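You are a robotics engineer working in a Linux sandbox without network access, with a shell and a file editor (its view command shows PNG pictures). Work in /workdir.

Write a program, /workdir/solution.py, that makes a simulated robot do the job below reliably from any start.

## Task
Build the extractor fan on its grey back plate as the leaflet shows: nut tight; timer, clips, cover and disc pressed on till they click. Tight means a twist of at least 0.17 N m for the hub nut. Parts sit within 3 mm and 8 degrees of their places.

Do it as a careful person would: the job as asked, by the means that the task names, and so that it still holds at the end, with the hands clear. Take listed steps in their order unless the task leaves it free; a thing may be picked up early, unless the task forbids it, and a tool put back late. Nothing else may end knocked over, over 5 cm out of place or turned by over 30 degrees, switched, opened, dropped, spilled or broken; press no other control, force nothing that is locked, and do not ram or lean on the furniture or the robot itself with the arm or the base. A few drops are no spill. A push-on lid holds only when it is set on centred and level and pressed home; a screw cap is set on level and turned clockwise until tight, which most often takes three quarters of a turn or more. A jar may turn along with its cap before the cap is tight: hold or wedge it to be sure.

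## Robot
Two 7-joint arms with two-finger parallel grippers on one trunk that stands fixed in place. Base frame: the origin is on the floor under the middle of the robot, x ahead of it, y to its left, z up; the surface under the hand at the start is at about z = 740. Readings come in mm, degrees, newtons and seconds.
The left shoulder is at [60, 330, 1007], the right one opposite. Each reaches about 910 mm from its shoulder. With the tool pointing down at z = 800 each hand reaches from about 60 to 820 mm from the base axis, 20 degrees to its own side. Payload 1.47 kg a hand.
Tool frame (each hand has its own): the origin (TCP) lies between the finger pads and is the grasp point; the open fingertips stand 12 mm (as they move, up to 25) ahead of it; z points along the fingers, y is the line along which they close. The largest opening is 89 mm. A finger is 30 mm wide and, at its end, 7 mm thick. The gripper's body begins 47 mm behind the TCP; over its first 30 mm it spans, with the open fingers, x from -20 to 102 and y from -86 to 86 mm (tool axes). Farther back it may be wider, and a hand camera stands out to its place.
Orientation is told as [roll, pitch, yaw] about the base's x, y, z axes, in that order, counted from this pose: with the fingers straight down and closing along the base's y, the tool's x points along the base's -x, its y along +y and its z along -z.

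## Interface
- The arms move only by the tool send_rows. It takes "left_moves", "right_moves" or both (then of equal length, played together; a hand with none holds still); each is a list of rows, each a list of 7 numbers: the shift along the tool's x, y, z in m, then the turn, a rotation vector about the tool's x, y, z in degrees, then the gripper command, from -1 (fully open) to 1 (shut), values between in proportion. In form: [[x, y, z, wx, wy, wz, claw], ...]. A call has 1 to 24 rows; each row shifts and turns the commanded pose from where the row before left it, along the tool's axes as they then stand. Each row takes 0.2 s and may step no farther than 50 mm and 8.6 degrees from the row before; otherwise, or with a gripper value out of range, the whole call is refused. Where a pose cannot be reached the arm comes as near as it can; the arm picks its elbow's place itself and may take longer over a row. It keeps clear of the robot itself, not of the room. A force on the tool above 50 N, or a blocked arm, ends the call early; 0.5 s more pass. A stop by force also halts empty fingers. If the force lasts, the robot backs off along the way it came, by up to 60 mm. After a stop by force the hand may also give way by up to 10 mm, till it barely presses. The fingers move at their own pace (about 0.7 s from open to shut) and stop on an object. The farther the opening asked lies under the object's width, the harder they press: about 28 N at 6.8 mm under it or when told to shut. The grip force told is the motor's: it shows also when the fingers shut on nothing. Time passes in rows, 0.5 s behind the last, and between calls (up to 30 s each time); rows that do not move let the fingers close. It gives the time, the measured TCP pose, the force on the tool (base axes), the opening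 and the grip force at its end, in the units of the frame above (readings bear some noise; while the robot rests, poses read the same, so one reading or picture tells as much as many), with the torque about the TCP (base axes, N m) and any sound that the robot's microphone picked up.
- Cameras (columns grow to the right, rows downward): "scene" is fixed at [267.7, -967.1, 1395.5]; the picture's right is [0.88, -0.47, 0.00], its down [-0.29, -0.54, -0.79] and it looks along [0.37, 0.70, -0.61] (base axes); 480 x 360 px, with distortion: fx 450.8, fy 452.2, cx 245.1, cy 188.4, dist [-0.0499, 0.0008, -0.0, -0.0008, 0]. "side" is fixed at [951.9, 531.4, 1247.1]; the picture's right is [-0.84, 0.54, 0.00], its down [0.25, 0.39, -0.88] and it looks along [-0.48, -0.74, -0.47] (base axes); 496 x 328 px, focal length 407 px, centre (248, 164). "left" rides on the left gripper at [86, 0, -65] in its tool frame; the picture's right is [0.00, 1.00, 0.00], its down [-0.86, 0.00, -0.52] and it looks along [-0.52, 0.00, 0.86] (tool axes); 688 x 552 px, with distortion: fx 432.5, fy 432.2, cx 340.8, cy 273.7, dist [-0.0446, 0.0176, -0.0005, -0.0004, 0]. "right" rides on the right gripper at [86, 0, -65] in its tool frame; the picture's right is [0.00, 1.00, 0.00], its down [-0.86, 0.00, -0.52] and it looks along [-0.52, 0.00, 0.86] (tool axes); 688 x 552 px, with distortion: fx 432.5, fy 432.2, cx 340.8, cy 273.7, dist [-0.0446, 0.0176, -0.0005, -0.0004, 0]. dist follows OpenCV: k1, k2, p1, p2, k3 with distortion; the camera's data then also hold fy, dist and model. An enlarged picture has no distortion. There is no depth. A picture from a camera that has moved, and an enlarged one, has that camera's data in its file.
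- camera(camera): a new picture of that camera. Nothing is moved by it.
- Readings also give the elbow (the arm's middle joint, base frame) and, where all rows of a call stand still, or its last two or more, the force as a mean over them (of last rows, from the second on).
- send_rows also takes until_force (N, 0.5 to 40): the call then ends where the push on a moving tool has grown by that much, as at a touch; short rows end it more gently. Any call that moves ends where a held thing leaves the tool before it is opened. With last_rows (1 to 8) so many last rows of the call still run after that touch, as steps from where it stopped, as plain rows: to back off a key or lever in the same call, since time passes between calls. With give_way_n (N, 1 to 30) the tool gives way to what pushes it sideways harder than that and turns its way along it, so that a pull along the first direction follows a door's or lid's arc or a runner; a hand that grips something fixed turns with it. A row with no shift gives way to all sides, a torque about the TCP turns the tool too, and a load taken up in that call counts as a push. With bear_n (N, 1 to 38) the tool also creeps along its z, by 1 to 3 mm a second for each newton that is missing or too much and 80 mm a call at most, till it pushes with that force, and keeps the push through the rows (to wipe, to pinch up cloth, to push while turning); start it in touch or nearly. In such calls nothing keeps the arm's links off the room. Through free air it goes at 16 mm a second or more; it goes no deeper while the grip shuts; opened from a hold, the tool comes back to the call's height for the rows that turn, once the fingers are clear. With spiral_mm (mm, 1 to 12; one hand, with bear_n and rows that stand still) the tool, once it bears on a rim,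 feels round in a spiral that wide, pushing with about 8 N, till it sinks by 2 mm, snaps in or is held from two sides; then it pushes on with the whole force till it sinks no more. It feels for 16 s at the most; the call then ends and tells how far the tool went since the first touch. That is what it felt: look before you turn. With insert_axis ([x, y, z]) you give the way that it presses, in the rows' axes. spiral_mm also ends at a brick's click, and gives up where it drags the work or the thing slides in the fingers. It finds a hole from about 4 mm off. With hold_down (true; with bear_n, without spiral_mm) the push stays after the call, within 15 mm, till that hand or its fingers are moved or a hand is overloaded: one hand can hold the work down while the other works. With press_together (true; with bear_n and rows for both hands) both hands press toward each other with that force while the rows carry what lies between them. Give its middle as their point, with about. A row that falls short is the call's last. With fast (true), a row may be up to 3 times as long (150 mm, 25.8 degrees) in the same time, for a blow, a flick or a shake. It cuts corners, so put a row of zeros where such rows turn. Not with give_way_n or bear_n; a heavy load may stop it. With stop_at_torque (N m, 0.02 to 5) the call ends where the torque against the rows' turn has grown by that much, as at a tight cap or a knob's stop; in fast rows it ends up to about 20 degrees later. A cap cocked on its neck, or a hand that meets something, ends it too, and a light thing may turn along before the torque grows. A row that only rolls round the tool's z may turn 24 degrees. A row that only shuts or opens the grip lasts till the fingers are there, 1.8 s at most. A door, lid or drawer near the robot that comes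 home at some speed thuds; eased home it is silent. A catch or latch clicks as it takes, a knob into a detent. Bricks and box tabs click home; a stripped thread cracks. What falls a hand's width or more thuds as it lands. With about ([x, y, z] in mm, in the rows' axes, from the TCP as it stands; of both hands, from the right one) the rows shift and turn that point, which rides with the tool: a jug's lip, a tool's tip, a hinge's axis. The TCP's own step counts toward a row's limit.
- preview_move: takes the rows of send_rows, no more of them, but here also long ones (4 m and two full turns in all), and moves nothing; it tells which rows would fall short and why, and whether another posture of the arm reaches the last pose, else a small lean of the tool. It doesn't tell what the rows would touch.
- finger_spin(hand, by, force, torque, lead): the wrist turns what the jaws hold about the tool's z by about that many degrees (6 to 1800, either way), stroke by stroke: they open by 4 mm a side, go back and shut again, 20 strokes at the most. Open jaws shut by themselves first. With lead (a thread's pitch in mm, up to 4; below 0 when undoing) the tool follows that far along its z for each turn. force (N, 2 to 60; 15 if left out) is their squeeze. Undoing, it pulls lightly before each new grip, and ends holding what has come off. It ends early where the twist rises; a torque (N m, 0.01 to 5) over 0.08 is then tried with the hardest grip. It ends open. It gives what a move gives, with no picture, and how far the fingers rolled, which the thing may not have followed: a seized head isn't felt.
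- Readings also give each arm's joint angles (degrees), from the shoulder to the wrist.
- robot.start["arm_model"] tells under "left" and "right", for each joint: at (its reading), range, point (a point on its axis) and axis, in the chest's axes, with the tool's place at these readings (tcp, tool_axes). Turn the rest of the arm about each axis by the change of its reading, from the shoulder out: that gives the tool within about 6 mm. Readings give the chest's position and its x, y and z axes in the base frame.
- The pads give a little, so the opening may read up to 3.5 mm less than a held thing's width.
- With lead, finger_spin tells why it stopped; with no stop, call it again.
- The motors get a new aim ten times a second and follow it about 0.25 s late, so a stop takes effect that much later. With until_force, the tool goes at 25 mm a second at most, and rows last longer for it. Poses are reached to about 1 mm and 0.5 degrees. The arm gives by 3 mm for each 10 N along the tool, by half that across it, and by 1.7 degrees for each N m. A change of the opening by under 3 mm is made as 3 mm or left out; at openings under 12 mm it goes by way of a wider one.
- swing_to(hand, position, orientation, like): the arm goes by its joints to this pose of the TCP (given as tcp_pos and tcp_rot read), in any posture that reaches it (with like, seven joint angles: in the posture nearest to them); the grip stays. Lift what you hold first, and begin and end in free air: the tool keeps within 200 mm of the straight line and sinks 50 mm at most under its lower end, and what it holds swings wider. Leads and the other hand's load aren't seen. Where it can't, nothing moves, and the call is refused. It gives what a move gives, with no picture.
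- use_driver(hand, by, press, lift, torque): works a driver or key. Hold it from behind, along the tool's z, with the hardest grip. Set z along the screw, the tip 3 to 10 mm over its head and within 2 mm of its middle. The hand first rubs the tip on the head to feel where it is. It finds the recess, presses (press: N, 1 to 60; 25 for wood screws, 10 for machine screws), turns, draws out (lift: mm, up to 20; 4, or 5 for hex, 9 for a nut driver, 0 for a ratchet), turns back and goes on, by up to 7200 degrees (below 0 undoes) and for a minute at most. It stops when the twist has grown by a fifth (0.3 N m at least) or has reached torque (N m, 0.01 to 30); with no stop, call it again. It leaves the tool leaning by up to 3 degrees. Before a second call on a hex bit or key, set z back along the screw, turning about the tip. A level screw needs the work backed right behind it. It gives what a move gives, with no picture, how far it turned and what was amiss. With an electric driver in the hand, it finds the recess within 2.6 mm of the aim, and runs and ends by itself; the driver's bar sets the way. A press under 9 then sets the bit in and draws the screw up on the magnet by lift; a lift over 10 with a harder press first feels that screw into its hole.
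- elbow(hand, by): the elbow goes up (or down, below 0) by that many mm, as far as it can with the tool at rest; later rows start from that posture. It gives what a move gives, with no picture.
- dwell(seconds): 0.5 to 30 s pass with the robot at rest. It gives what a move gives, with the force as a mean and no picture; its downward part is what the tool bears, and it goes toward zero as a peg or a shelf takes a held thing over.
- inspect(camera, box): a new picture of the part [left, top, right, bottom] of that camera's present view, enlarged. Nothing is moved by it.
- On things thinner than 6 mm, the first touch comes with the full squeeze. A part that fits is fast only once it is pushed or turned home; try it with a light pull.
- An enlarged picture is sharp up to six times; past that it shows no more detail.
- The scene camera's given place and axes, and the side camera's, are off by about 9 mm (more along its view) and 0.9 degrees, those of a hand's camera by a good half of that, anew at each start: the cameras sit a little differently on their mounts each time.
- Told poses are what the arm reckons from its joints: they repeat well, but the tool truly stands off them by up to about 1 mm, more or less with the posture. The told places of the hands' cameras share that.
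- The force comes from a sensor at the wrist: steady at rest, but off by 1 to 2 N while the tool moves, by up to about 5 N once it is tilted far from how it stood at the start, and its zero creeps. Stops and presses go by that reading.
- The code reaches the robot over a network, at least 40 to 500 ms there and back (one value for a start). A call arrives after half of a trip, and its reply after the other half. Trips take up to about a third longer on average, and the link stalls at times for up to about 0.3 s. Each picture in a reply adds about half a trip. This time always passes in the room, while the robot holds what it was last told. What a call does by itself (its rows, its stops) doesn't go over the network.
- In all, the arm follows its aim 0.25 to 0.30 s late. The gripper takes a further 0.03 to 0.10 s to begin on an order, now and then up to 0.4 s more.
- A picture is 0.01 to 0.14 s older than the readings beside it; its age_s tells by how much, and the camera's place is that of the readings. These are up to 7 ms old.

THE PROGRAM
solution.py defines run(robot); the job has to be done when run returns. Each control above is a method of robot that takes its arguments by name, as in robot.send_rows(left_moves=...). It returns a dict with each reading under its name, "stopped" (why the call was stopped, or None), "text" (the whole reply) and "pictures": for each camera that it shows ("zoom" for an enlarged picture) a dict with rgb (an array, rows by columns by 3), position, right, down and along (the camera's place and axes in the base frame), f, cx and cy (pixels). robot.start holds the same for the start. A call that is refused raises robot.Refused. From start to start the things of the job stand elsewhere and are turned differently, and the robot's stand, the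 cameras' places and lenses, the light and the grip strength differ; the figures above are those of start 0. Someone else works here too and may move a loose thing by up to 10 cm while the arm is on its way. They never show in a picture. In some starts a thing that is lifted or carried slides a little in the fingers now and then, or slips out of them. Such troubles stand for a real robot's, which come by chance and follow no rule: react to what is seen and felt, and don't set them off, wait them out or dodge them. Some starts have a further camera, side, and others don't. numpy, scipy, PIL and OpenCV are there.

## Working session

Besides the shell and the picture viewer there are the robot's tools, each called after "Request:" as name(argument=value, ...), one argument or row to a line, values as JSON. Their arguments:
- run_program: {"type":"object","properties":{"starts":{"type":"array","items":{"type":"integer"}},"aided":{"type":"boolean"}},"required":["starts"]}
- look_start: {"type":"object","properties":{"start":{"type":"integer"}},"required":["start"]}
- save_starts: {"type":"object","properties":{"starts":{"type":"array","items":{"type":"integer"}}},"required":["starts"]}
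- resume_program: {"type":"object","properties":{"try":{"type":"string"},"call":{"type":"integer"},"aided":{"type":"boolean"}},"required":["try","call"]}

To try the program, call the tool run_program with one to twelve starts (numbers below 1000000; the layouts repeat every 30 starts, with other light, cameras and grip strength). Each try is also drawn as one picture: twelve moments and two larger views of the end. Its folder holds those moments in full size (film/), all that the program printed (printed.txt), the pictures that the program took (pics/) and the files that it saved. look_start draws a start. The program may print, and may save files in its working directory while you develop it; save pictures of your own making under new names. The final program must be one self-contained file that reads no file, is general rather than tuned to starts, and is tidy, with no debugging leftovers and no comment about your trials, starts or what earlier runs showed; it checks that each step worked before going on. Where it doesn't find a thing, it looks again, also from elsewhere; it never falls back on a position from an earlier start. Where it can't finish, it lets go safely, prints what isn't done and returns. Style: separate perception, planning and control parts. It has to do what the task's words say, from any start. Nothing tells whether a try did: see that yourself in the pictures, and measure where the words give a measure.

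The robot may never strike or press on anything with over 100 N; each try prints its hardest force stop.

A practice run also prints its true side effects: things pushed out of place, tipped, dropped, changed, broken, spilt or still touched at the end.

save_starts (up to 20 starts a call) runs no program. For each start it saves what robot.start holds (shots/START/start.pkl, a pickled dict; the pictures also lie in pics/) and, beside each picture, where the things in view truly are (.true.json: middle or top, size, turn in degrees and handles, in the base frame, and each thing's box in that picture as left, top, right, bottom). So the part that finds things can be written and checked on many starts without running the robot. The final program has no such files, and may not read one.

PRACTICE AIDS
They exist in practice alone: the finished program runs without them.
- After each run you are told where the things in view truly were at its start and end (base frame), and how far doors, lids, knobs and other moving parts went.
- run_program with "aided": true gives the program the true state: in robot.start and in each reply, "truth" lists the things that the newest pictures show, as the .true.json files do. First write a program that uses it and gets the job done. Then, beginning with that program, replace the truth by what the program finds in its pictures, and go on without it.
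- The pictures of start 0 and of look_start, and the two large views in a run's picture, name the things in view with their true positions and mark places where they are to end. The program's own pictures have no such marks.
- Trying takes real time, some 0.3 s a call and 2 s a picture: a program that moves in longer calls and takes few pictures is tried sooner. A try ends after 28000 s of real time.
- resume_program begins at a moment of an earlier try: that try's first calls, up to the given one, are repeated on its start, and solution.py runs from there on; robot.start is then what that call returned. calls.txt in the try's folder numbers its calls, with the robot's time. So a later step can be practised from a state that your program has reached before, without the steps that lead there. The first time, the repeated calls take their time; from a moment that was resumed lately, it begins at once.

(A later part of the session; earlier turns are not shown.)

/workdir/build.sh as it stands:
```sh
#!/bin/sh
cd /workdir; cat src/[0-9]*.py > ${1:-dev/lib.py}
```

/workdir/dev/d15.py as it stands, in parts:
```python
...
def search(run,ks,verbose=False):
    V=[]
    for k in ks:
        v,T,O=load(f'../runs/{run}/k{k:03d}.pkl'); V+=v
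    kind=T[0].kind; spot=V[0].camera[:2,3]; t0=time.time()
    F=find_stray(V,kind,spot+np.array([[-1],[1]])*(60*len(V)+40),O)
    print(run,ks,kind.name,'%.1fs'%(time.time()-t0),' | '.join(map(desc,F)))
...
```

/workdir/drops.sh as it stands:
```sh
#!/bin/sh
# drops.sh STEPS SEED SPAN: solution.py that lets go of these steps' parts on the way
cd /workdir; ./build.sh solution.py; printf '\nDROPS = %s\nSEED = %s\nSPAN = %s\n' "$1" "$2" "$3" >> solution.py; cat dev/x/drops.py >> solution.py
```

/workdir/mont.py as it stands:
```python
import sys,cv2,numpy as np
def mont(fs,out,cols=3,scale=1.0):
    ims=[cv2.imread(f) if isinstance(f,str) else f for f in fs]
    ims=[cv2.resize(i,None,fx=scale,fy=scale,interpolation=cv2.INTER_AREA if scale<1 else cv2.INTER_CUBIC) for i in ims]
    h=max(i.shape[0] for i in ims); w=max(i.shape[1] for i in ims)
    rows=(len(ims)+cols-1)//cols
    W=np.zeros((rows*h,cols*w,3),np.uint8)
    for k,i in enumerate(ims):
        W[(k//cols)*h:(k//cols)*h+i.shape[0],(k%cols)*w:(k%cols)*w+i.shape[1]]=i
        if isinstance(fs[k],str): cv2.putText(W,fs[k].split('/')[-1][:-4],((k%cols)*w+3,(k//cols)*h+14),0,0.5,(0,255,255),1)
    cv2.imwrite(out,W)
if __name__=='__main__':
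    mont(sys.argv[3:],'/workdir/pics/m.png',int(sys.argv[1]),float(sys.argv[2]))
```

```bash
cd /workdir; ./build.sh; cat dev/d3.py; echo ------; cat dev/d15.py; echo -----; cat rec.sh; cat sm.sh; ls runs | tail -30
```

```text
from d2 import *
import lib
NAME={'fan back plate':PLATE,'motor mount':MOUNT,'push clip':CLIP,'hub nut':NUT,'capacitor':CAPACITOR,'draught shutter':SHUTTER,'trim disc':DISC,'fan motor':MOTOR,'impeller':IMPELLER,'timer module':TIMER,'grille cover':COVER}
def overlay(v,things,others=()):
    im=v.rgb[...,::-1].copy()
    for t in things:
        for u in v.edges(t.kind.shape,t.place,[o for o in others if o is not t])[1]: cv2.circle(im,(int(u[0]*16),int(u[1]*16)),14,(0,255,0),-1,cv2.LINE_AA,4)
    return im
if __name__=='__main__':
  ex=lib.examine; log=[]
  def ex2(*a,**k): t=ex(*a,**k); log.append(t); return t
  lib.examine=ex2; ims=[]
  for name,V,t,H in surveys():
    t0=time.time(); log.clear(); found=find_things(V,{k:k.count for k in KINDS},[(170,-760),(930,520)],[])
    s=''
    for th in found:
        c=[x for x in t if NAME.get(x['name']) is th.kind]
        if not c: s+=f' {th.kind.name}{th.place[:2,3].round()}{yaw_of(th.place):.0f}:{th.score:.2f}'; continue
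        x=min(c,key=lambda x:apart(tplace(x),th.place)); e=apart(tplace(x),th.place); a=wrap(yaw_of(th.place)-x['yaw'],th.kind.period) if th.kind.period else 0
        s+=f' {th.kind.name[:4]}:{th.score:.2f}'+(f'!{e:.1f}' if e>2 else '')+(f'!a{a:.0f}' if abs(a)>3 else '')
    bad=sorted([(round(float(c.score),2),c.kind.name) for c in log if c not in found and not any(overlap(c,f) and f.kind is c.kind for f in found)])[-4:]
    print(name,len(found),f'{time.time()-t0:.0f}s',s,bad); ims.append(overlay(V[6],found,found))
  mont(ims[1:4],'../pics/m.png',3,.9)
------
from d5 import *
import sys,time
def desc(t): return '%s z%s %.2f'%(t.middle.round(1),t.place[:3,2].round(2),t.score)
def closer(f,show=True,verbose=False):
    V,T,O=load(f); g=T[0]; kind=g.kind; t0=time.time()
    ff=lib.fit_body
    def spy(g,views,others):
        t=ff(g,views,others)
        if verbose: print('  ',desc(g),'->',desc(t))
        return t
    lib.fit_body=spy
    F=find_stray(V,kind,g.middle[:2]+np.array([[-1.2],[1.2]])*kind.bulk,O); lib.fit_body=ff
    print(f[8:-4],kind.name,'%.1fs'%(time.time()-t0),' | '.join(map(desc,F)))
    if show: mont([overlay(v,F[:1] or T,O) for v in V],'../pics/m.png',3,.7)
    return V,T,O,F
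def search(run,ks,verbose=False):
    V=[]
    for k in ks:
        v,T,O=load(f'../runs/{run}/k{k:03d}.pkl'); V+=v
    kind=T[0].kind; spot=V[0].camera[:2,3]; t0=time.time()
    F=find_stray(V,kind,spot+np.array([[-1],[1]])*(60*len(V)+40),O)
    print(run,ks,kind.name,'%.1fs'%(time.time()-t0),' | '.join(map(desc,F)))
if __name__=='__main__':
    for f in sys.argv[1:]: closer('../runs/'+f+'.pkl',verbose=True)
-----
#!/bin/sh
# rec.sh RUNPREFIX: the recoveries in the logs
for d in /workdir/runs/$1*; do echo "## $d $(cat $d/printed.txt | tail -3 | tr '\n' ' ')"; python3 - $d/log.txt <<'Q'
import sys,re
out=[];cur='';t=0;last=None
for l in open(sys.argv[1]):
    l=l.replace('np.float64','').replace('array',''); w=l.split()
    if not w: continue
    n=[float(x) for x in re.findall(r'-?\d+\.?\d*',l)]
    if w[0]=='.': t=n[0]
    if w[0]=='=====':
        cur+=' |'+w[1][:5]+'@%d'%t
    elif w[0]=='DROP': out.append(cur); cur='  DROP'
    elif w[0]=='TROUBLE': cur+=' !!'+('slip' if 'slipped' in l else l[8:70].strip())+'!!'
    elif w[0]=='guesses': cur+=' g'+str([(int(n[i]),int(n[i+1]),int(n[i+2]),n[i+6]) for i in range(2,len(n)-6,7)][:2]).replace(' ','')
    elif w[0]=='closer': cur+=' C'+str([(int(n[i]),int(n[i+1]),int(n[i+2]),'L%d'%n[i+6],n[i+7]) for i in range(0,len(n)-7,8)][:2]).replace(' ','').replace("'",'')
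    elif w[0]=='keep' and w[2]=='closer': cur+='k'+w[1]
    elif w[0]=='rescue': cur+=' R(%s c%.1f w%d s%d lean%d pitch%d)'%(w[1],n[0],n[1],n[2],n[-2],n[-1])
    elif w[0]=='.' and 'stopped' in l and 'as much as' not in l and 'torque grew' not in l and 'left the tool' not in l: cur+=' STOP('+l.split('stopped')[1][:70]+')'
out.append(cur+' end@%d'%t); print('\n'.join(out))
Q
done
#!/bin/sh
# sm.sh RUNPREFIX: short summary of logs
for d in /workdir/runs/$1*; do echo "## $d $(cat $d/printed.txt | head -3 | tr '\n' ' ')"; python3 - $d/log.txt <<'P'
import sys,re
out=[];cur=''
for l in open(sys.argv[1]):
    l=re.sub(r'\s+',' ',l).replace('[ ','[').strip(); w=l.split(' ')
    num=lambda: [float(x) for x in re.findall(r'-?\d+\.?\d*',l)]
    if l.startswith('====='): out.append(cur); cur=w[1][:5]+':'
    elif l.startswith('TROUBLE'): cur+=' !!'+l[8:70]+'!!'
    elif l.startswith('fetch'): cur+=' fetch-'+w[1]+'-t%d'%num()[6]
    elif l.startswith('moved'): cur+=' MOVED'
    elif l.startswith('held'):
        n=num()
        if n[6]<.5 or max(map(abs,n[:3]))>1.2 or max(map(abs,n[3:6]))>1.2: cur+=' held'+str(n)
    elif l.startswith('refit'):
        n=num()
        if n[6]<.47: cur+=' refit-%s%.2f'%(w[1][:4],n[6])
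    elif l.startswith('down'): cur+=' d%.1f'%num()[2]
    elif l.startswith('pushed'): cur+=' p%.1f'%num()[0]
    elif l.startswith('seated'): cur+='' if num()[6]>.55 else ' seated%.2f'%num()[6]
    elif l.startswith('twists'): cur+=' T%.2f'%num()[-1]
    elif l.startswith('stroke'): last=w[2]; cur=re.sub(r' turned\S+','',cur)+' turned'+w[2]
    elif l.startswith('calibrate'): cur+=' cal%s'%w[2]
    elif l.startswith('found'): cur+='' if num()[6]>.42 else ' weak-'+w[1]+str(num()[6])
    elif l.startswith('.'):
        if 'heard' in l: cur+=' '+l.split('heard: ')[1][:25]+'@%.0f'%float(re.search(r'F \[\S+ \S+ ([^\] ]+)',l).group(1))
        if 'left the tool' in l: cur+=' LEFT'
        elif 'stopped' in l and 'as much as' not in l and 'torque grew' not in l: cur+=' STOP('+l.split('stopped')[1][:80]+')'
out.append(cur); print(' | '.join(out))
P
done
026_start10
026_start2
026_start4
026_start5
026_start7
026_start8
027_start5
028_start11
028_start13
028_start2
028_start5
028_start7
028_start9
029_start13
030_start13
031_start13
032_start7
033_start7
034_start7
035_start7
036_start13
036_start5
037_start7
038_start2
038_start7
039_start2
040_start2
040_start7
041_start2
041_start7
```

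```bash
cd /workdir/dev; (time python3 d3.py) 2>&1 | cut -c1-420 | tail -20; cd ..; for r in 040_start2 040_start7 041_start2 041_start7; do ls runs/$r | grep search | tr '\n' ' '; echo; done; ./rec.sh 04 | cut -c1-700
```

```text
011_start0 16 19s  cove:0.80 leaflet[ 862. -349.]-94:0.53 back:0.52 nut:0.79 shut:0.70 moun:0.67 impe:0.67 time:0.67 moun:0.66 clip:0.59 capa:0.58 clip:0.57 clip:0.51 disc:0.51!2.4 moun:0.49 moto:0.46 [(0.32, 'disc'), (0.36, 'disc'), (0.48, 'leaflet'), (0.53, 'leaflet')]
011_start1 16 22s  cove:0.83 leaflet[698. -29.]-96:0.73 back:0.58 moun:0.77 impe:0.76!2.1 nut:0.75 moun:0.75 time:0.74 shut:0.73 moun:0.73 clip:0.69 clip:0.67 clip:0.63 capa:0.60 disc:0.60 moto:0.53 [(0.38, 'motor'), (0.56, 'leaflet'), (0.63, 'leaflet'), (0.63, 'leaflet')]
012_start10 16 23s  leaflet[ 742. -147.]-94:0.68 cove:0.64 back:0.54 moun:0.88 impe:0.80 time:0.78 shut:0.67 disc:0.65 clip:0.65 clip:0.56 moun:0.56 nut:0.52 moun:0.50!2.2 moto:0.50!2.2 capa:0.47 clip:0.39 [(0.3, 'motor'), (0.32, 'leaflet'), (0.48, 'leaflet'), (0.54, 'leaflet')]
012_start12 16 29s  leaflet[ 718. -224.]-92:0.82 cove:0.73 back:0.55 time:0.77 impe:0.76 moun:0.74 moun:0.72 clip:0.70 moun:0.62 nut:0.60 capa:0.59 disc:0.57 clip:0.55 shut:0.50 clip:0.48 moto:0.47 [(0.33, 'disc'), (0.63, 'leaflet'), (0.66, 'leaflet'), (0.72, 'leaflet')]
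012_start18 16 28s  cove:0.78 back:0.52 leaflet[ 814. -107.]-94:0.50 impe:0.79!2.6 clip:0.75 time:0.74 moun:0.70 clip:0.69 clip:0.69 shut:0.61 capa:0.61 moun:0.58 nut:0.57 moun:0.57 moto:0.50 disc:0.44 [(0.32, 'disc'), (0.33, 'mount'), (0.44, 'leaflet'), (0.5, 'leaflet')]
012_start27 16 28s  leaflet[ 874. -161.]-84:0.79 cove:0.71!2.5 back:0.50!2.1 impe:0.77 shut:0.70 capa:0.68 clip:0.67 moun:0.63 nut:0.62 moun:0.57 moun:0.56!2.2 clip:0.51!2.1 time:0.46 moto:0.44!2.2 disc:0.44!2.5 clip:0.42!2.5 [(0.32, 'disc'), (0.38, 'shutter'), (0.58, 'leaflet'), (0.69, 'leaflet')]
012_start28 16 26s  leaflet[ 723. -303.]-90:0.88 cove:0.68 back:0.51!2.1 time:0.75 impe:0.69 moun:0.67!2.4 moun:0.65!2.0 nut:0.60 shut:0.59!2.0 clip:0.59!2.1 clip:0.59!2.2 moun:0.57 clip:0.56 capa:0.53 moto:0.50 disc:0.50!2.5 [(0.32, 'disc'), (0.63, 'leaflet'), (0.71, 'leaflet'), (0.72, 'leaflet')]
012_start3 16 21s  leaflet[ 700. -343.]-89:0.88 cove:0.71 back:0.52 moun:0.70 shut:0.68 time:0.65 nut:0.62 capa:0.61 moun:0.59 disc:0.58 impe:0.57 moun:0.57 clip:0.57 clip:0.55 clip:0.54 moto:0.48 [(0.36, 'shutter'), (0.62, 'leaflet'), (0.7, 'leaflet'), (0.7, 'leaflet')]
012_start6 16 21s  leaflet[ 700. -278.]-91:0.82 cove:0.74 back:0.58 time:0.82 nut:0.78 moun:0.69 moun:0.67 impe:0.66 moun:0.66 clip:0.65 clip:0.64 shut:0.64 clip:0.63 disc:0.61 capa:0.60 moto:0.54 [(0.36, 'disc'), (0.57, 'leaflet'), (0.6, 'leaflet'), (0.63, 'leaflet')]

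real	3m38.501s
user	3m42.112s
sys	0m2.165s
k003_search_capacitor.jpg k005_search_capacitor.jpg k015_search_timer.jpg k023_search_shutter.jpg k031_search_mount.jpg k033_search_mount.jpg k041_search_mount.jpg k050_search_mount.jpg k053_search_mount.jpg k057_search_mount.jpg k060_search_mount.jpg k062_search_mount.jpg k065_search_mount.jpg k069_search_mount.jpg k071_search_mount.jpg k073_search_mount.jpg k076_search_mount.jpg k079_search_mount.jpg k083_search_mount.jpg k087_search_mount.jpg k090_search_mount.jpg k092_search_mount.jpg k094_search_mount.jpg k098_search_mount.jpg k102_search_mount.jpg k105_search_mount.jpg k106_search_mount.jpg k109_search_mount.jpg k112_search_mount.jpg k116_search_mount.jpg k117_search_mount.jpg k118_search_mount.jpg 
k003_search_capacitor.jpg k004_search_capacitor.jpg k006_search_capacitor.jpg k008_search_capacitor.jpg k010_search_capacitor.jpg k018_search_timer.jpg k026_search_shutter.jpg k030_search_shutter.jpg k032_search_shutter.jpg k034_search_shutter.jpg k036_search_shutter.jpg k038_search_shutter.jpg k040_search_shutter.jpg k042_search_shutter.jpg 
k029_search_mount.jpg k031_search_mount.jpg k039_search_mount.jpg k041_search_mount.jpg k049_search_motor.jpg k051_search_motor.jpg k053_search_motor.jpg k055_search_motor.jpg k056_search_motor.jpg 
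k028_search_mount.jpg k036_search_motor.jpg k044_search_clip.jpg k052_search_clip.jpg k054_search_clip.jpg k062_search_clip.jpg k064_search_clip.jpg k066_search_clip.jpg k067_search_clip.jpg k069_search_clip.jpg k071_search_clip.jpg 
## /workdir/runs/040_start2 Stopped: the left hand did not get there: None. Not done: mount, motor, clip, clip, clip, impeller, nut, cover, disc 
 |capac@52
  DROP !!slip!! g[(533,-158,753,0.72),(515,-136,781,0.41)] C[(533,-159,754,L26,0.68)]k4 R(right c0.3 w22 s12 lean1 pitch24) g[(449,-59,740,0.62),(449,-59,780,0.84)] C[(449,-58,740,L2,0.49)]k6 C[(449,-58,741,L1,0.57)]k7 |capac@201 |timer@224
  DROP !!slip!! g[(482,-80,740,0.79),(482,-80,741,0.86)] C[(482,-81,741,L1,0.77),(483,-68,764,L94,0.46)]k16 |timer@297 |shutt@344
  DROP !!slip!! g[(365,-66,740,0.75),(365,-66,740,0.76)] C[(365,-67,740,L0,0.68)]k24 |shutt@400 |mount@431
  DROP !!slip!! g[(499,-159,745,0.86),(554,-241,756,0.63)] C[(498,-160,745,L0,0.61),(499,-162,745,L33,0.32)]k32 R(left c3.0 w16 s12 lean0 pitch0) g[(490,-78,740,0.82),(490,-78,740,0.84)] C[(489,-79,740,L0,0.63)]k34 |mount@553 |mount@584
  DROP !!slip!! g[(515,-19,740,0.77),(556,-254,758,0.77)] C[(568,-265,777,L73,0.32)]k42 C[(514,-20,740,L0,0.61)]k43 |mount@649 |mount@682
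  DROP !!slip!! g[(509,-2,740,0.38),(540,-156,775,0.74)] C[(544,-158,782,L66,0.36)]k51 C[(505,-210,755,L0,0.41),(505,-203,756,L36,0.3)]k52 g[(508,-4,740,0.36),(556,-252,755,0.77)] C[(558,-246,762,L68,0.35),(565,-240,768,L78,0.33)]k54 C[(556,-268,778,L76,0.32),(569,-266,778,L73,0.31)]k55 C[(553,-236,775,L74,0.32),(568,-239,777,L75,0.31)]k56 g[(508,-4,739,0.35),(556,-252,755,0.82)] C[]k58 C[]k59 g[(508,-4,739,0.34),(554,-258,761,0.67)] C[(386,-290,759,L70,0.41),(368,-271,755,L87,0.33)]k61 g[(508,-4,740,0.37),(184,-379,747,0.66)] C[(176,-391,746,L64,0.4)]k63 C[(176,295,745,L61,0.48),(176,276,745,L61,0.48)]k64 !!the left hand did not get there: None!! g[(509,-3,740,0.35),(540,-155,774,0.71)] C[]
## /workdir/runs/040_start7 Stopped: no hand can get at the shutter. Not done: shutter, mount, mount, mount, motor, clip, clip, clip, impeller, nut, cover, disc 
 |capac@67
  DROP !!slip!! g[] g[(440,-233,749,0.68),(428,-232,751,0.42)] C[(441,-234,749,L88,0.68),(438,-234,742,L54,0.42)]k5 R(left c2.7 w22 s12 lean6 pitch57) !!the fingers met something on the way to the capacitor!! g[(441,-234,751,0.81),(421,-230,749,0.46)] C[(441,-234,749,L88,0.71),(440,-233,773,L124,0.4)]k7 R(left c2.6 w22 s12 lean6 pitch57) !!the fingers met something on the way to the capacitor!! g[(442,-234,750,0.75),(421,-230,749,0.48)] C[(441,-234,749,L88,0.6),(440,-233,772,L123,0.4)]k9 R(left c2.7 w22 s12 lean7 pitch57) g[(389,-140,739,0.67),(389,-139,778,0.87)] C[(389,-139,740,L1,0.6)]k11 |capac@358 |timer@396
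  DROP !!slip!! g[(500,-163,740,0.78),(499,-163,740,0.8)] C[(500,-164,741,L1,0.77)]k19 |timer@459 |shutt@521
  DROP !!slip!! g[(710,-289,775,0.84),(703,-235,790,0.71)] C[(712,-288,807,L87,0.48)]k27 C[]k28 C[(732,-159,794,L29,0.31)]k29 g[(710,-280,774,0.8),(707,-87,772,0.7)] C[(710,-86,771,L77,0.44),(738,-118,796,L17,0.3)]k31 g[(512,-275,766,0.8),(704,-39,780,0.75)] C[(512,-276,766,L91,0.61)]k33 R(right c1.5 w46 s12 lean22 pitch57) g[(588,-137,739,0.69),(588,-136,758,0.88)] C[(588,-137,760,L178,0.61)]k35 !!no hand can get at the shutter!! g[(588,-137,739,0.66),(588,-137,759,0.81)] C[(588,-137,760,L178,0.61)]k37 !!no hand can get at the shutter!! g[(588,-136,739,0.68),(588,-136,758,0.86)] C[(588,-138,760,L178,0.6)]k39 !!no hand can get at the shutter!! g[(588,-137,739,0.68),(588,-136,758,0.83)] C[(58
## /workdir/runs/041_start2 Stopped: the motor is nowhere to be seen. Not done: motor, clip, clip, clip, impeller, nut, cover, disc 
 |capac@52 |timer@107 |shutt@180 |mount@207 |mount@231 |mount@261
  DROP !!slip!! g[(516,-8,740,0.4),(509,-5,748,0.75)] C[(519,-9,747,L89,0.71),(516,-9,740,L23,0.32)]k30 R(right c2.7 w16 s12 lean32 pitch57) g[(511,-20,740,0.79),(511,-20,741,0.87)] C[(510,-21,741,L1,0.58)]k32 |mount@398 C[(450,-246,765,L25,0.75),(455,-249,763,L32,0.3)]k38 !!the mount is not on its seat!! g[(451,-246,764,0.73),(450,-247,764,0.56)] C[(450,-246,766,L25,0.75),(455,-248,762,L29,0.39)]k40 R(right c1.1 w16 s12 lean10 pitch3) g[(450,-360,739,0.85),(450,-359,738,0.89)] C[(450,-360,740,L1,0.85)]k42 |mount@534 |motor@561
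  DROP !!slip!! g[(479,-183,748,0.55),(410,-223,774,0.48)] C[(472,-185,773,L155,0.41),(475,-188,770,L170,0.4)]k50 g[(409,-207,772,0.42),(408,-214,778,0.39)] C[(405,-211,777,L146,0.43),(401,-212,779,L166,0.32)]k52 g[(479,-184,749,0.51),(663,-221,770,0.38)] C[]k54 g[(408,-215,776,0.47),(407,-211,775,0.43)] g[(476,-188,771,0.46),(224,300,773,0.4)] C[]k57 C[(632,-476,859,L127,0.35),(626,-476,832,L17,0.24)]k58 C[]k59 end@872
## /workdir/runs/041_start7 Stopped: the clip is nowhere to be seen. Not done: clip, impeller, nut, cover, disc 
 |capac@68 |timer@128 |shutt@183 |mount@214 |mount@248 |mount@282
  DROP !!slip!! g[(319,183,740,0.85),(319,183,740,0.86)] C[(320,182,740,L1,0.77)]k29 |mount@350 |motor@391
  DROP !!slip!! g[(422,-226,739,0.6),(612,-296,771,0.48)] C[(422,-226,740,L0,0.61)]k37 |motor@454 |clip@492
  DROP !!slip!! g[(360,-255,740,0.61),(362,-254,740,0.58)] C[(359,-255,740,L0,0.65)]k45 |clip@537 |clip@588
  DROP !!slip!! g[(572,-319,760,0.74)] C[(572,-319,759,L1,0.61)]k53 R(right c1.7 w15 s12 lean0 pitch0) g[(591,-419,740,0.72),(591,-420,741,0.74)] C[(590,-420,740,L1,0.62)]k55 |clip@695 |clip@745
  DROP !!slip!! g[(635,-131,740,0.69),(635,-131,741,0.74)] C[(635,-132,755,L180,0.73)]k63 R(right c10.3 w15 s12 lean111 pitch57) g[(609,-141,740,0.53),(607,-137,742,0.62)] C[(609,-141,743,L5,0.34)]k65 g[(609,-141,740,0.49),(608,-141,742,0.59)] g[(608,-142,740,0.4),(610,-140,741,0.55)] C[]k68 g[(608,-142,740,0.39),(602,-144,751,0.6)] C[(570,-318,771,L1,0.3)]k70 g[(609,-141,740,0.44),(602,-144,751,0.6)] end@1039
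```

```bash
cd /workdir/dev; cat > /tmp/s1.py <<'E'
import sys; sys.path.insert(0,'/workdir/dev')
from d15 import *
for run,ks in [('040_start2',[3]),('040_start2',[31]),('040_start2',[41]),('040_start2',[50]),('040_start7',[4]),('040_start7',[26]),('040_start7',[26,30,32]),('041_start2',[29]),('041_start2',[39]),('041_start2',[49]),('041_start7',[52]),('041_start7',[62]),('041_start7',[64])]:
    try: search(run,ks)
    except Exception as e: print(run,ks,'ERR',e)
E
time python3 /tmp/s1.py 2>&1 | cut -c1-260
```

```text
040_start2 [3] capacitor 3.2s [ 526.7 -154.1  770.8] z[-0.33  0.22  0.92] 0.74 | [ 528.4 -155.7  772.3] z[ 0.58 -0.8  -0.12] 0.42 | [ 533.8 -161.7  758.2] z[-0.11 -0.23  0.97] 0.39 | [ 522.5 -141.8  764.9] z[ 0.06  0.4  -0.92] 0.37
040_start2 [31] mount 18.8s [ 499.6 -159.7  750.6] z[-0.02 -0.03  1.  ] 0.85 | [ 496.6 -159.3  751.1] z[ 0.46 -0.11  0.88] 0.56 | [ 501.8 -159.4  754.6] z[-0.44 -0.23  0.87] 0.52 | [ 499.9 -162.1  753.8] z[-0.17  0.98  0.07] 0.49
040_start2 [41] mount 19.8s [515.  -20.2 746.8] z[-0.   -0.05  1.  ] 0.76 | [ 504.2 -211.6  759.9] z[-0.09 -0.12  0.99] 0.62 | [ 546.6 -136.5  752.9] z[0.98 0.06 0.21] 0.59 | [515.2 -23.2 750.4] z[-0.16  0.98  0.13] 0.53
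040_start2 [50] mount 16.1s [ 504.2 -208.7  759.1] z[-0.11  0.47  0.88] 0.61 | [508.3  -4.7 750.1] z[0.57 0.82 0.05] 0.60 | [ 504.3 -210.8  759.7] z[-0.07  0.01  1.  ] 0.60 | [510.4  -1.3 749.3] z[0.46 0.74 0.49] 0.56
040_start7 [4] capacitor 0.0s 
040_start7 [26] shutter 23.9s [ 629.4 -342.8  775.9] z[ 0.98 -0.04  0.21] 0.43 | [ 646.  -245.8  762.1] z[ 0.98 -0.13  0.12] 0.41 | [ 644.2 -257.5  776.8] z[ 0.93 -0.2   0.3 ] 0.39 | [ 502.6 -326.8  802. ] z[ 0.13 -0.87  0.48] 0.34
040_start7 [26, 30, 32] shutter 44.7s [ 509.1 -266.4  766.1] z[ 0.37 -0.93  0.  ] 0.81 | [ 418.2 -500.7  843.5] z[-0.42  0.91  0.07] 0.47
041_start2 [29] mount 14.7s [514.8  -7.5 748.7] z[-0.93  0.36  0.01] 0.76 | [ 446.  -178.9  760.6] z[ 0.11 -0.09  0.99] 0.64 | [517.4  -8.2 748. ] z[-0.55 -0.12  0.82] 0.52
041_start2 [39] mount 18.2s [ 453.4 -247.5  769.8] z[ 0.31 -0.21  0.93] 0.76 | [ 560.2 -276.5  755.7] z[ 0.95 -0.01  0.31] 0.69 | [ 453.5 -247.6  766.1] z[-0.46  0.23  0.86] 0.58 | [ 453.6 -246.2  767.1] z[-0.48 -0.53  0.7 ] 0.56
041_start2 [49] motor 35.2s [ 409.1 -219.   781.3] z[-0.12  0.32 -0.94] 0.47 | [ 476.1 -181.2  761.4] z[-0.03 -0.42  0.91] 0.47 | [ 475.8 -190.   786.2] z[ 0.04  0.2  -0.98] 0.45 | [ 405.2 -215.1  775.5] z[-0.64  0.42 -0.64] 0.44
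041_start7 [52] clip 6.4s [ 572.3 -319.2  766.6] z[-0.    0.01  1.  ] 0.79 | [ 572.2 -318.3  765.2] z[-0.1  -0.99  0.01] 0.56 | [ 573.4 -318.7  768.3] z[-0.99  0.14 -0.  ] 0.50 | [ 570.  -311.9  763.5] z[ 0.98  0.19 -0.  ] 0.48
041_start7 [62] clip 12.6s [ 635.4 -131.9  748.4] z[-0.02 -0.    1.  ] 0.74 | [ 636.6 -133.   749.4] z[-0.16  0.99 -0.02] 0.58 | [ 570.3 -318.3  779.6] z[-0.06 -0.01  1.  ] 0.52 | [ 634.9 -133.2  745.9] z[-0.21 -0.44  0.87] 0.51
041_start7 [64] clip 10.3s [ 609.9 -142.4  748.4] z[-0.4   0.92 -0.03] 0.69 | [ 608.  -141.5  749.3] z[0.93 0.37 0.08] 0.67 | [ 609.3 -141.   748.3] z[-0.05 -0.12  0.99] 0.55 | [ 607.9 -141.6  746.8] z[0.38 0.2  0.9 ] 0.55
real	3m44.588s
user	3m47.219s
sys	0m2.111s
```

```bash
cd /workdir; grep -l "slipped\|left the tool" runs/0[0-3]*/log.txt 2>/dev/null | while read f; do d=$(dirname $f); if ! grep -q DROP $f; then echo "$d: $(grep -c 'TROUBLE.*slipped' $f) $(grep 'TROUBLE' $f | cut -c1-60 | tr '\n' ';' | cut -c1-250)"; fi; done; ls runs | wc -l; ls runs | sed 's/.*_start//' | sort -n | uniq -c | tr '\n' ' '
```

```text
runs/015_start1: 0 TROUBLE the fingers missed the clip;TROUBLE the clip has been moved;
runs/024_start10: 1 TROUBLE the timer does not go into its place;TROUBLE the timer does not go into its place;TROUBLE the timer does not go into its place;TROUBLE the timer does not go into its place;TROUBLE the timer does not go into its place;TROUBLE the timer has sli
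runs/026_start10: 2 TROUBLE the mount has slipped out of the fingers;TROUBLE the cover does not go into its place;TROUBLE the disc has slipped out of the fingers;
runs/028_start5: 2 TROUBLE the mount has slipped out of the fingers;TROUBLE the mount does not go into its place;TROUBLE the mount does not go into its place;TROUBLE the fingers missed the mount;TROUBLE the mount has been moved;TROUBLE the motor sits askew in the finge
63
     10 0      12 1       6 2       2 3       1 4       4 5       2 6      10 7       1 8       1 9       4 10       1 11       1 12       5 13       1 18       1 27       1 28 
```

```bash
cd /workdir; ./drops.sh "(6,9,10,11,12,13)" 1 "(0.3, 0.9)"; tail -16 solution.py
```

```text
DROPS = (6,9,10,11,12,13)
SEED = 1
SPAN = (0.3, 0.9)

import random
DROP_KINDS = DROPS
_line_up = Job.line_up
_seen = set()
def _dropping(self, arm, step, turn):
    rnd = random.Random(int(arm.robot.start['right_tcp_pos'][0] * 10) * 100 + len(self.done) + SEED)
    if len(self.done) not in _seen and len(self.done) in DROP_KINDS:
        _seen.add(len(self.done))
        arm.robot.drop = (rnd.uniform(*SPAN), arm.width)
    return _line_up(self, arm, step, turn)
Job.line_up = _dropping
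```

```bash
cd /workdir; ./drops.sh "(10,11,12,13)" 1 "(0.3, 0.9)"
```

```text
(no output)
```

Request:
run_program(
  starts=[14,15],
)

```text
start 14: the program ran to its end; ended at 1082 s after 572 calls; force stops 0; side effects: none; picture: runs/042_start14/film.png
truly, at the start (base frame, mm): fan back plate middle [432.0, -306.0, 755.0], turned -175.0 degrees; motor mount middle [313.0, -450.0, 745.0], turned 56.0 degrees; motor mount middle [339.0, -178.0, 745.0], turned -157.0 degrees; motor mount middle [425.0, -83.0, 745.0], turned 117.0 degrees; fan motor middle [613.0, -148.0, 773.0], turned 171.0 degrees; impeller middle [573.0, 132.0, 753.0], turned 44.0 degrees; draught shutter middle [450.0, -161.0, 750.0], turned -165.0 degrees; capacitor middle [433.0, 138.0, 760.0], turned -31.0 degrees; push clip middle [610.0, 10.0, 747.0], turned 101.0 degrees; push clip middle [534.0, -151.0, 747.0], turned 27.0 degrees; push clip middle [333.0, -83.0, 747.0], turned -1.0 degrees; hub nut middle [284.0, -107.0, 746.0], turned -35.0 degrees; timer module middle [409.0, -33.0, 752.0], turned 91.0 degrees; grille cover middle [489.0, -601.0, 791.0], turned -121.0 degrees; trim disc middle [305.0, -636.0, 749.0], turned 164.0 degrees; leaflet middle [795.0, -297.0, 873.0], turned -92.0 degrees
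truly, at the end (base frame, mm): fan back plate middle [431.0, -306.0, 755.0], turned -176.0 degrees; fan motor middle [421.0, -306.0, 788.0], turned -177.0 degrees; impeller middle [432.0, -306.0, 796.0], turned 11.0 degrees; draught shutter middle [493.0, -302.0, 754.0], turned -177.0 degrees; capacitor middle [366.0, -361.0, 764.0], turned -74.0 degrees; push clip middle [391.0, -309.0, 766.0], turned 1.0 degrees; hub nut middle [431.0, -306.0, 816.0], turned -89.0 degrees; timer module middle [358.0, -266.0, 756.0], turned -176.0 degrees; grille cover middle [446.0, -342.0, 807.0], turned -3.0 degrees; trim disc middle [305.0, -636.0, 749.0], turned 164.0 degrees
Stopped: no hand can get at the cover.
Not done: cover, disc

start 15: the program ran to its end; ended at 877 s after 458 calls; force stops 0; side effects: none; picture: runs/042_start15/film.png
truly, at the start (base frame, mm): fan back plate middle [444.0, -217.0, 755.0], turned -164.0 degrees; motor mount middle [603.0, -198.0, 745.0], turned 7.0 degrees; motor mount middle [321.0, 167.0, 745.0], turned -120.0 degrees; motor mount middle [293.0, -237.0, 745.0], turned 94.0 degrees; fan motor middle [589.0, -28.0, 773.0], turned 78.0 degrees; impeller middle [398.0, 285.0, 753.0], turned -158.0 degrees; draught shutter middle [226.0, 191.0, 750.0], turned -175.0 degrees; capacitor middle [295.0, -5.0, 760.0], turned 179.0 degrees; push clip middle [307.0, 53.0, 747.0], turned 172.0 degrees; push clip middle [244.0, -104.0, 747.0], turned 78.0 degrees; push clip middle [353.0, -63.0, 747.0], turned 116.0 degrees; hub nut middle [434.0, 69.0, 746.0], turned -9.0 degrees; timer module middle [369.0, 107.0, 752.0], turned -149.0 degrees; grille cover middle [427.0, -506.0, 791.0], turned 79.0 degrees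; trim disc middle [269.0, -305.0, 749.0], turned 165.0 degrees; leaflet middle [781.0, -245.0, 873.0], turned -95.0 degrees
truly, at the end (base frame, mm): fan back plate middle [444.0, -217.0, 755.0], turned -164.0 degrees; motor mount middle [406.0, -227.0, 749.0], turned 47.0 degrees; fan motor middle [447.0, -207.0, 788.0], turned 76.0 degrees; impeller middle [444.0, -216.0, 796.0], turned 153.0 degrees; capacitor middle [393.0, -284.0, 764.0], turned 135.0 degrees; push clip middle [473.0, -245.0, 766.0], turned -26.0 degrees; push clip middle [406.0, -228.0, 766.0], turned 72.0 degrees; hub nut middle [550.0, -59.0, 746.0], turned 101.0 degrees; timer module middle [364.0, -193.0, 756.0], turned -164.0 degrees; grille cover middle [427.0, -506.0, 791.0], turned 79.0 degrees; trim disc middle [269.0, -305.0, 749.0], turned 165.0 degrees
Stopped: the nut is nowhere to be seen.
Not done: nut, cover, disc
```

```bash
cd /workdir; ./rec.sh 042 | cut -c1-1300; ls runs/042_start14 | grep jpg | tail -22 | tr '\n' ' '
```

```text
## /workdir/runs/042_start14 Stopped: no hand can get at the cover. Not done: cover, disc 
 |capac@60 |timer@127 |shutt@178 |mount@208 |mount@239 |mount@268 |motor@297 |clip@327 |clip@369 |clip@418 |impel@462
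  DROP !!slip!! g[(538,27,740,0.76),(538,26,742,0.86)] C[(537,27,742,L1,0.85),(536,42,742,L32,0.35)]k54 |impel@535 |nut@576
  DROP !!slip!! g[(281,-107,740,0.74),(282,-107,739,0.65)] C[(281,-108,740,L1,0.67)]k62 |nut@626 !!slip!! g[(278,-105,740,0.73),(281,-108,742,0.52)] C[(278,-106,740,L1,0.66),(277,-111,751,L50,0.24)]k65 |nut@681 |cover@857
  DROP !!slip!! g[(448,-344,842,0.96),(448,-393,890,0.41)] C[(448,-344,842,L173,0.87),(434,-362,878,L127,0.24)]k74 !!no hand can get at the cover!! g[(448,-344,842,0.89),(475,-353,858,0.41)] C[(448,-344,842,L172,0.87),(458,-314,854,L139,0.3)]k76 !!no hand can get at the cover!! g[(448,-344,841,0.9),(475,-353,858,0.4)] C[(448,-344,842,L173,0.87),(433,-362,879,L127,0.28)]k78 !!no hand can get at the cover!! g[(448,-344,842,0.92),(450,-403,886,0.42)] C[(448,-344,842,L173,0.89),(434,-362,879,L127,0.25)]k80 !!no hand can get at the cover!! g[(448,-344,842,0.9),(475,-353,858,0.41)] C[(448,-344,841,L173,0.91),(434,-362,878,L127,0.25)]k82 !!no hand can get at the cover!! end@1082
## /workdir/runs/042_start15 Stopped: the nut is nowhere to be seen. Not done: nut, cover, disc 
 |capac@55 |timer@113 |shutt@154 |mount@181 |mount@206 |mount@233 |motor@261 |clip@287 |clip@325 |clip@369 |impel@408 !!the fingers missed the impeller!! |impel@424 !!the impeller does not stand where it stood!! g[(316,259,740,0.81),(315,258,741,0.87)] C[(316,260,741,L1,0.76),(291,234,779,L94,0.5)]k55 |impel@472
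  DROP !!slip!! g[(319,159,740,0.5),(319,156,742,0.7)] C[(317,157,740,L1,0.78),(298,192,753,L88,0.41)]k58 |impel@551 |nut@587
  DROP !!slip!! g[(525,-55,750,0.59),(527,-65,745,0.45)] C[(525,-67,752,L90,0.59),(525,-67,751,L48,0.35)]k66 R(right c1.6 w24 s12 lean32 pitch57) g[(550,-58,739,0.49),(549,-60,741,0.49)] g[(548,-59,740,0.52),(552,-58,741,0.47)] C[(548,-60,739,L2,0.44)]k69 g[(547,-59,740,0.52),(550,-54,741,0.51)] C[(550,-58,739,L0,0.46),(554,-57,744,L57,0.29)]k71 g[(547,-59,740,0.55),(549,-54,742,0.54)] g[(548,-59,740,0.5),(549,-54,741,0.54)] end@877
k061_search_nut.jpg k062_closer_nut.jpg k063_refit_nut.jpg k064_search_nut.jpg k065_closer_nut.jpg k066_refit_nut.jpg k067_held_nut.jpg k068_refit_plate.jpg k069_refit_plate.jpg k070_seated_nut.jpg k071_refit_plate.jpg k072_refit_cover.jpg k073_search_cover.jpg k074_closer_cover.jpg k075_search_cover.jpg k076_closer_cover.jpg k077_search_cover.jpg k078_closer_cover.jpg k079_search_cover.jpg k080_closer_cover.jpg k081_search_cover.jpg k082_closer_cover.jpg 
```

View /workdir/runs/042_start14/film.png

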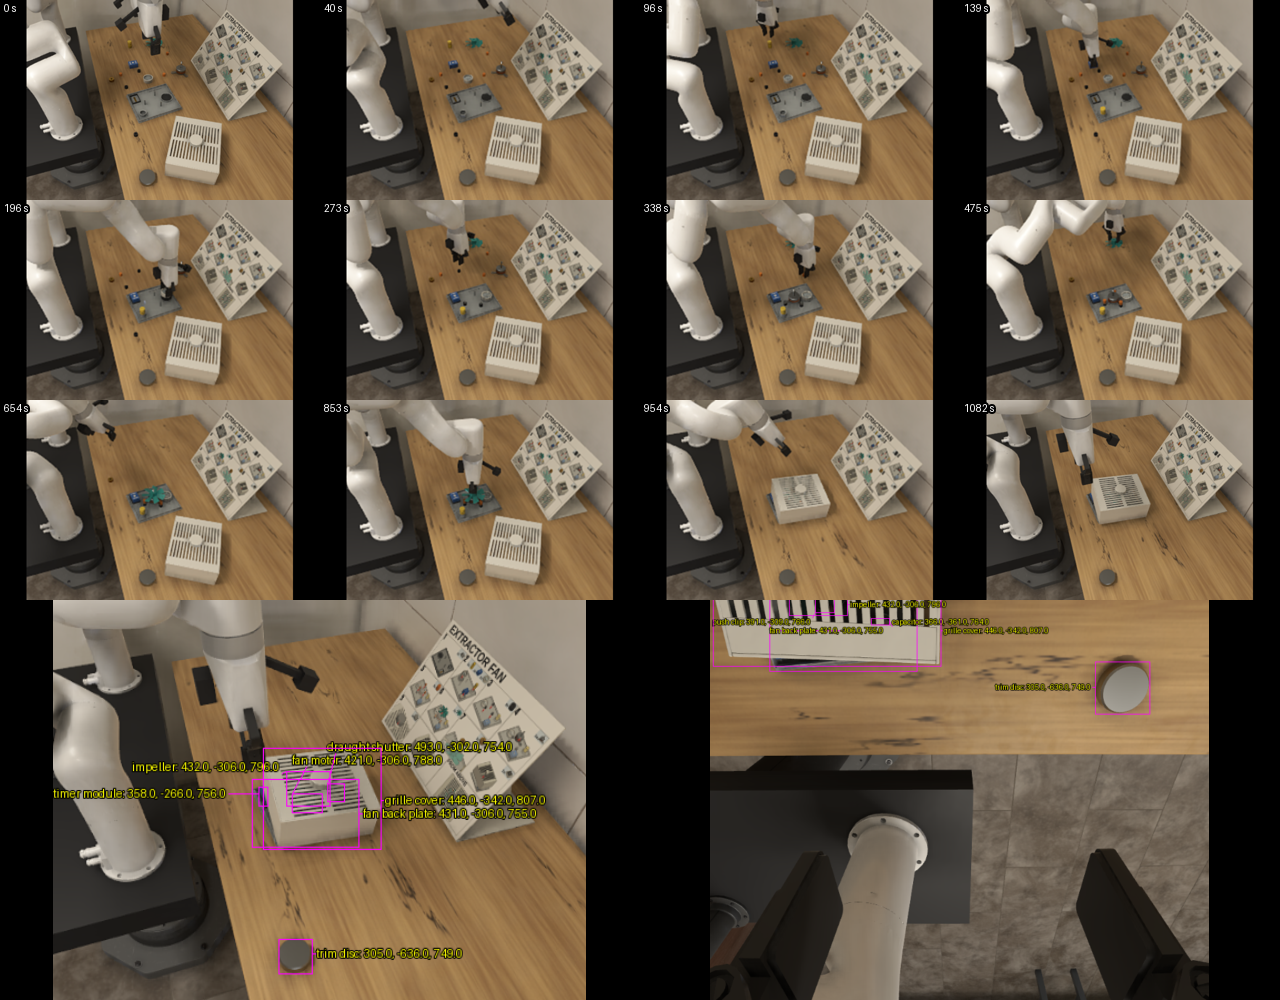

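```bash
cd /workdir; python3 mont.py 1 0.75 runs/042_start15/k066_closer_nut.jpg runs/042_start15/k069_closer_nut.jpg runs/042_start14/k074_closer_cover.jpg; cat dev/closers.txt; cat dev/d20.py
```

```text
037*/k* 038_start7/k00[468] 038_start2/k00[468] 040_start7/k0[12]* 040_start7/k03[35] 040_start2/k0[0-4]* 040_start2/k05[25] 041*/k0[0-6]*
from d15 import *
import re
from multiprocessing import Pool
lib.LEAST_SCORE=0.1
def one(f):
    V,T,O=load(f); g=T[0]; kind=g.kind; t0=time.time()
    F=find_stray(V,kind,g.middle[:2]+np.array([[-1.2],[1.2]])*kind.bulk,O)
    return '%s %s %s'%(f[8:11]+f[17:-4],kind.name[:5],' | '.join('%d,%d,%d L%d %.2f'%(*t.middle,lean_of(t.place),t.score) for t in F[:2]))
if __name__=='__main__':
    fs=[pk(j) for a in sys.argv[1:] for j in sorted(glob.glob('../runs/'+a+'_closer*.jpg'))]
    with Pool(2) as p:
        L=p.map(one,fs)
    for i in range(0,len(L),2): print(''.join(l.ljust(85) for l in L[i:i+2]))
```

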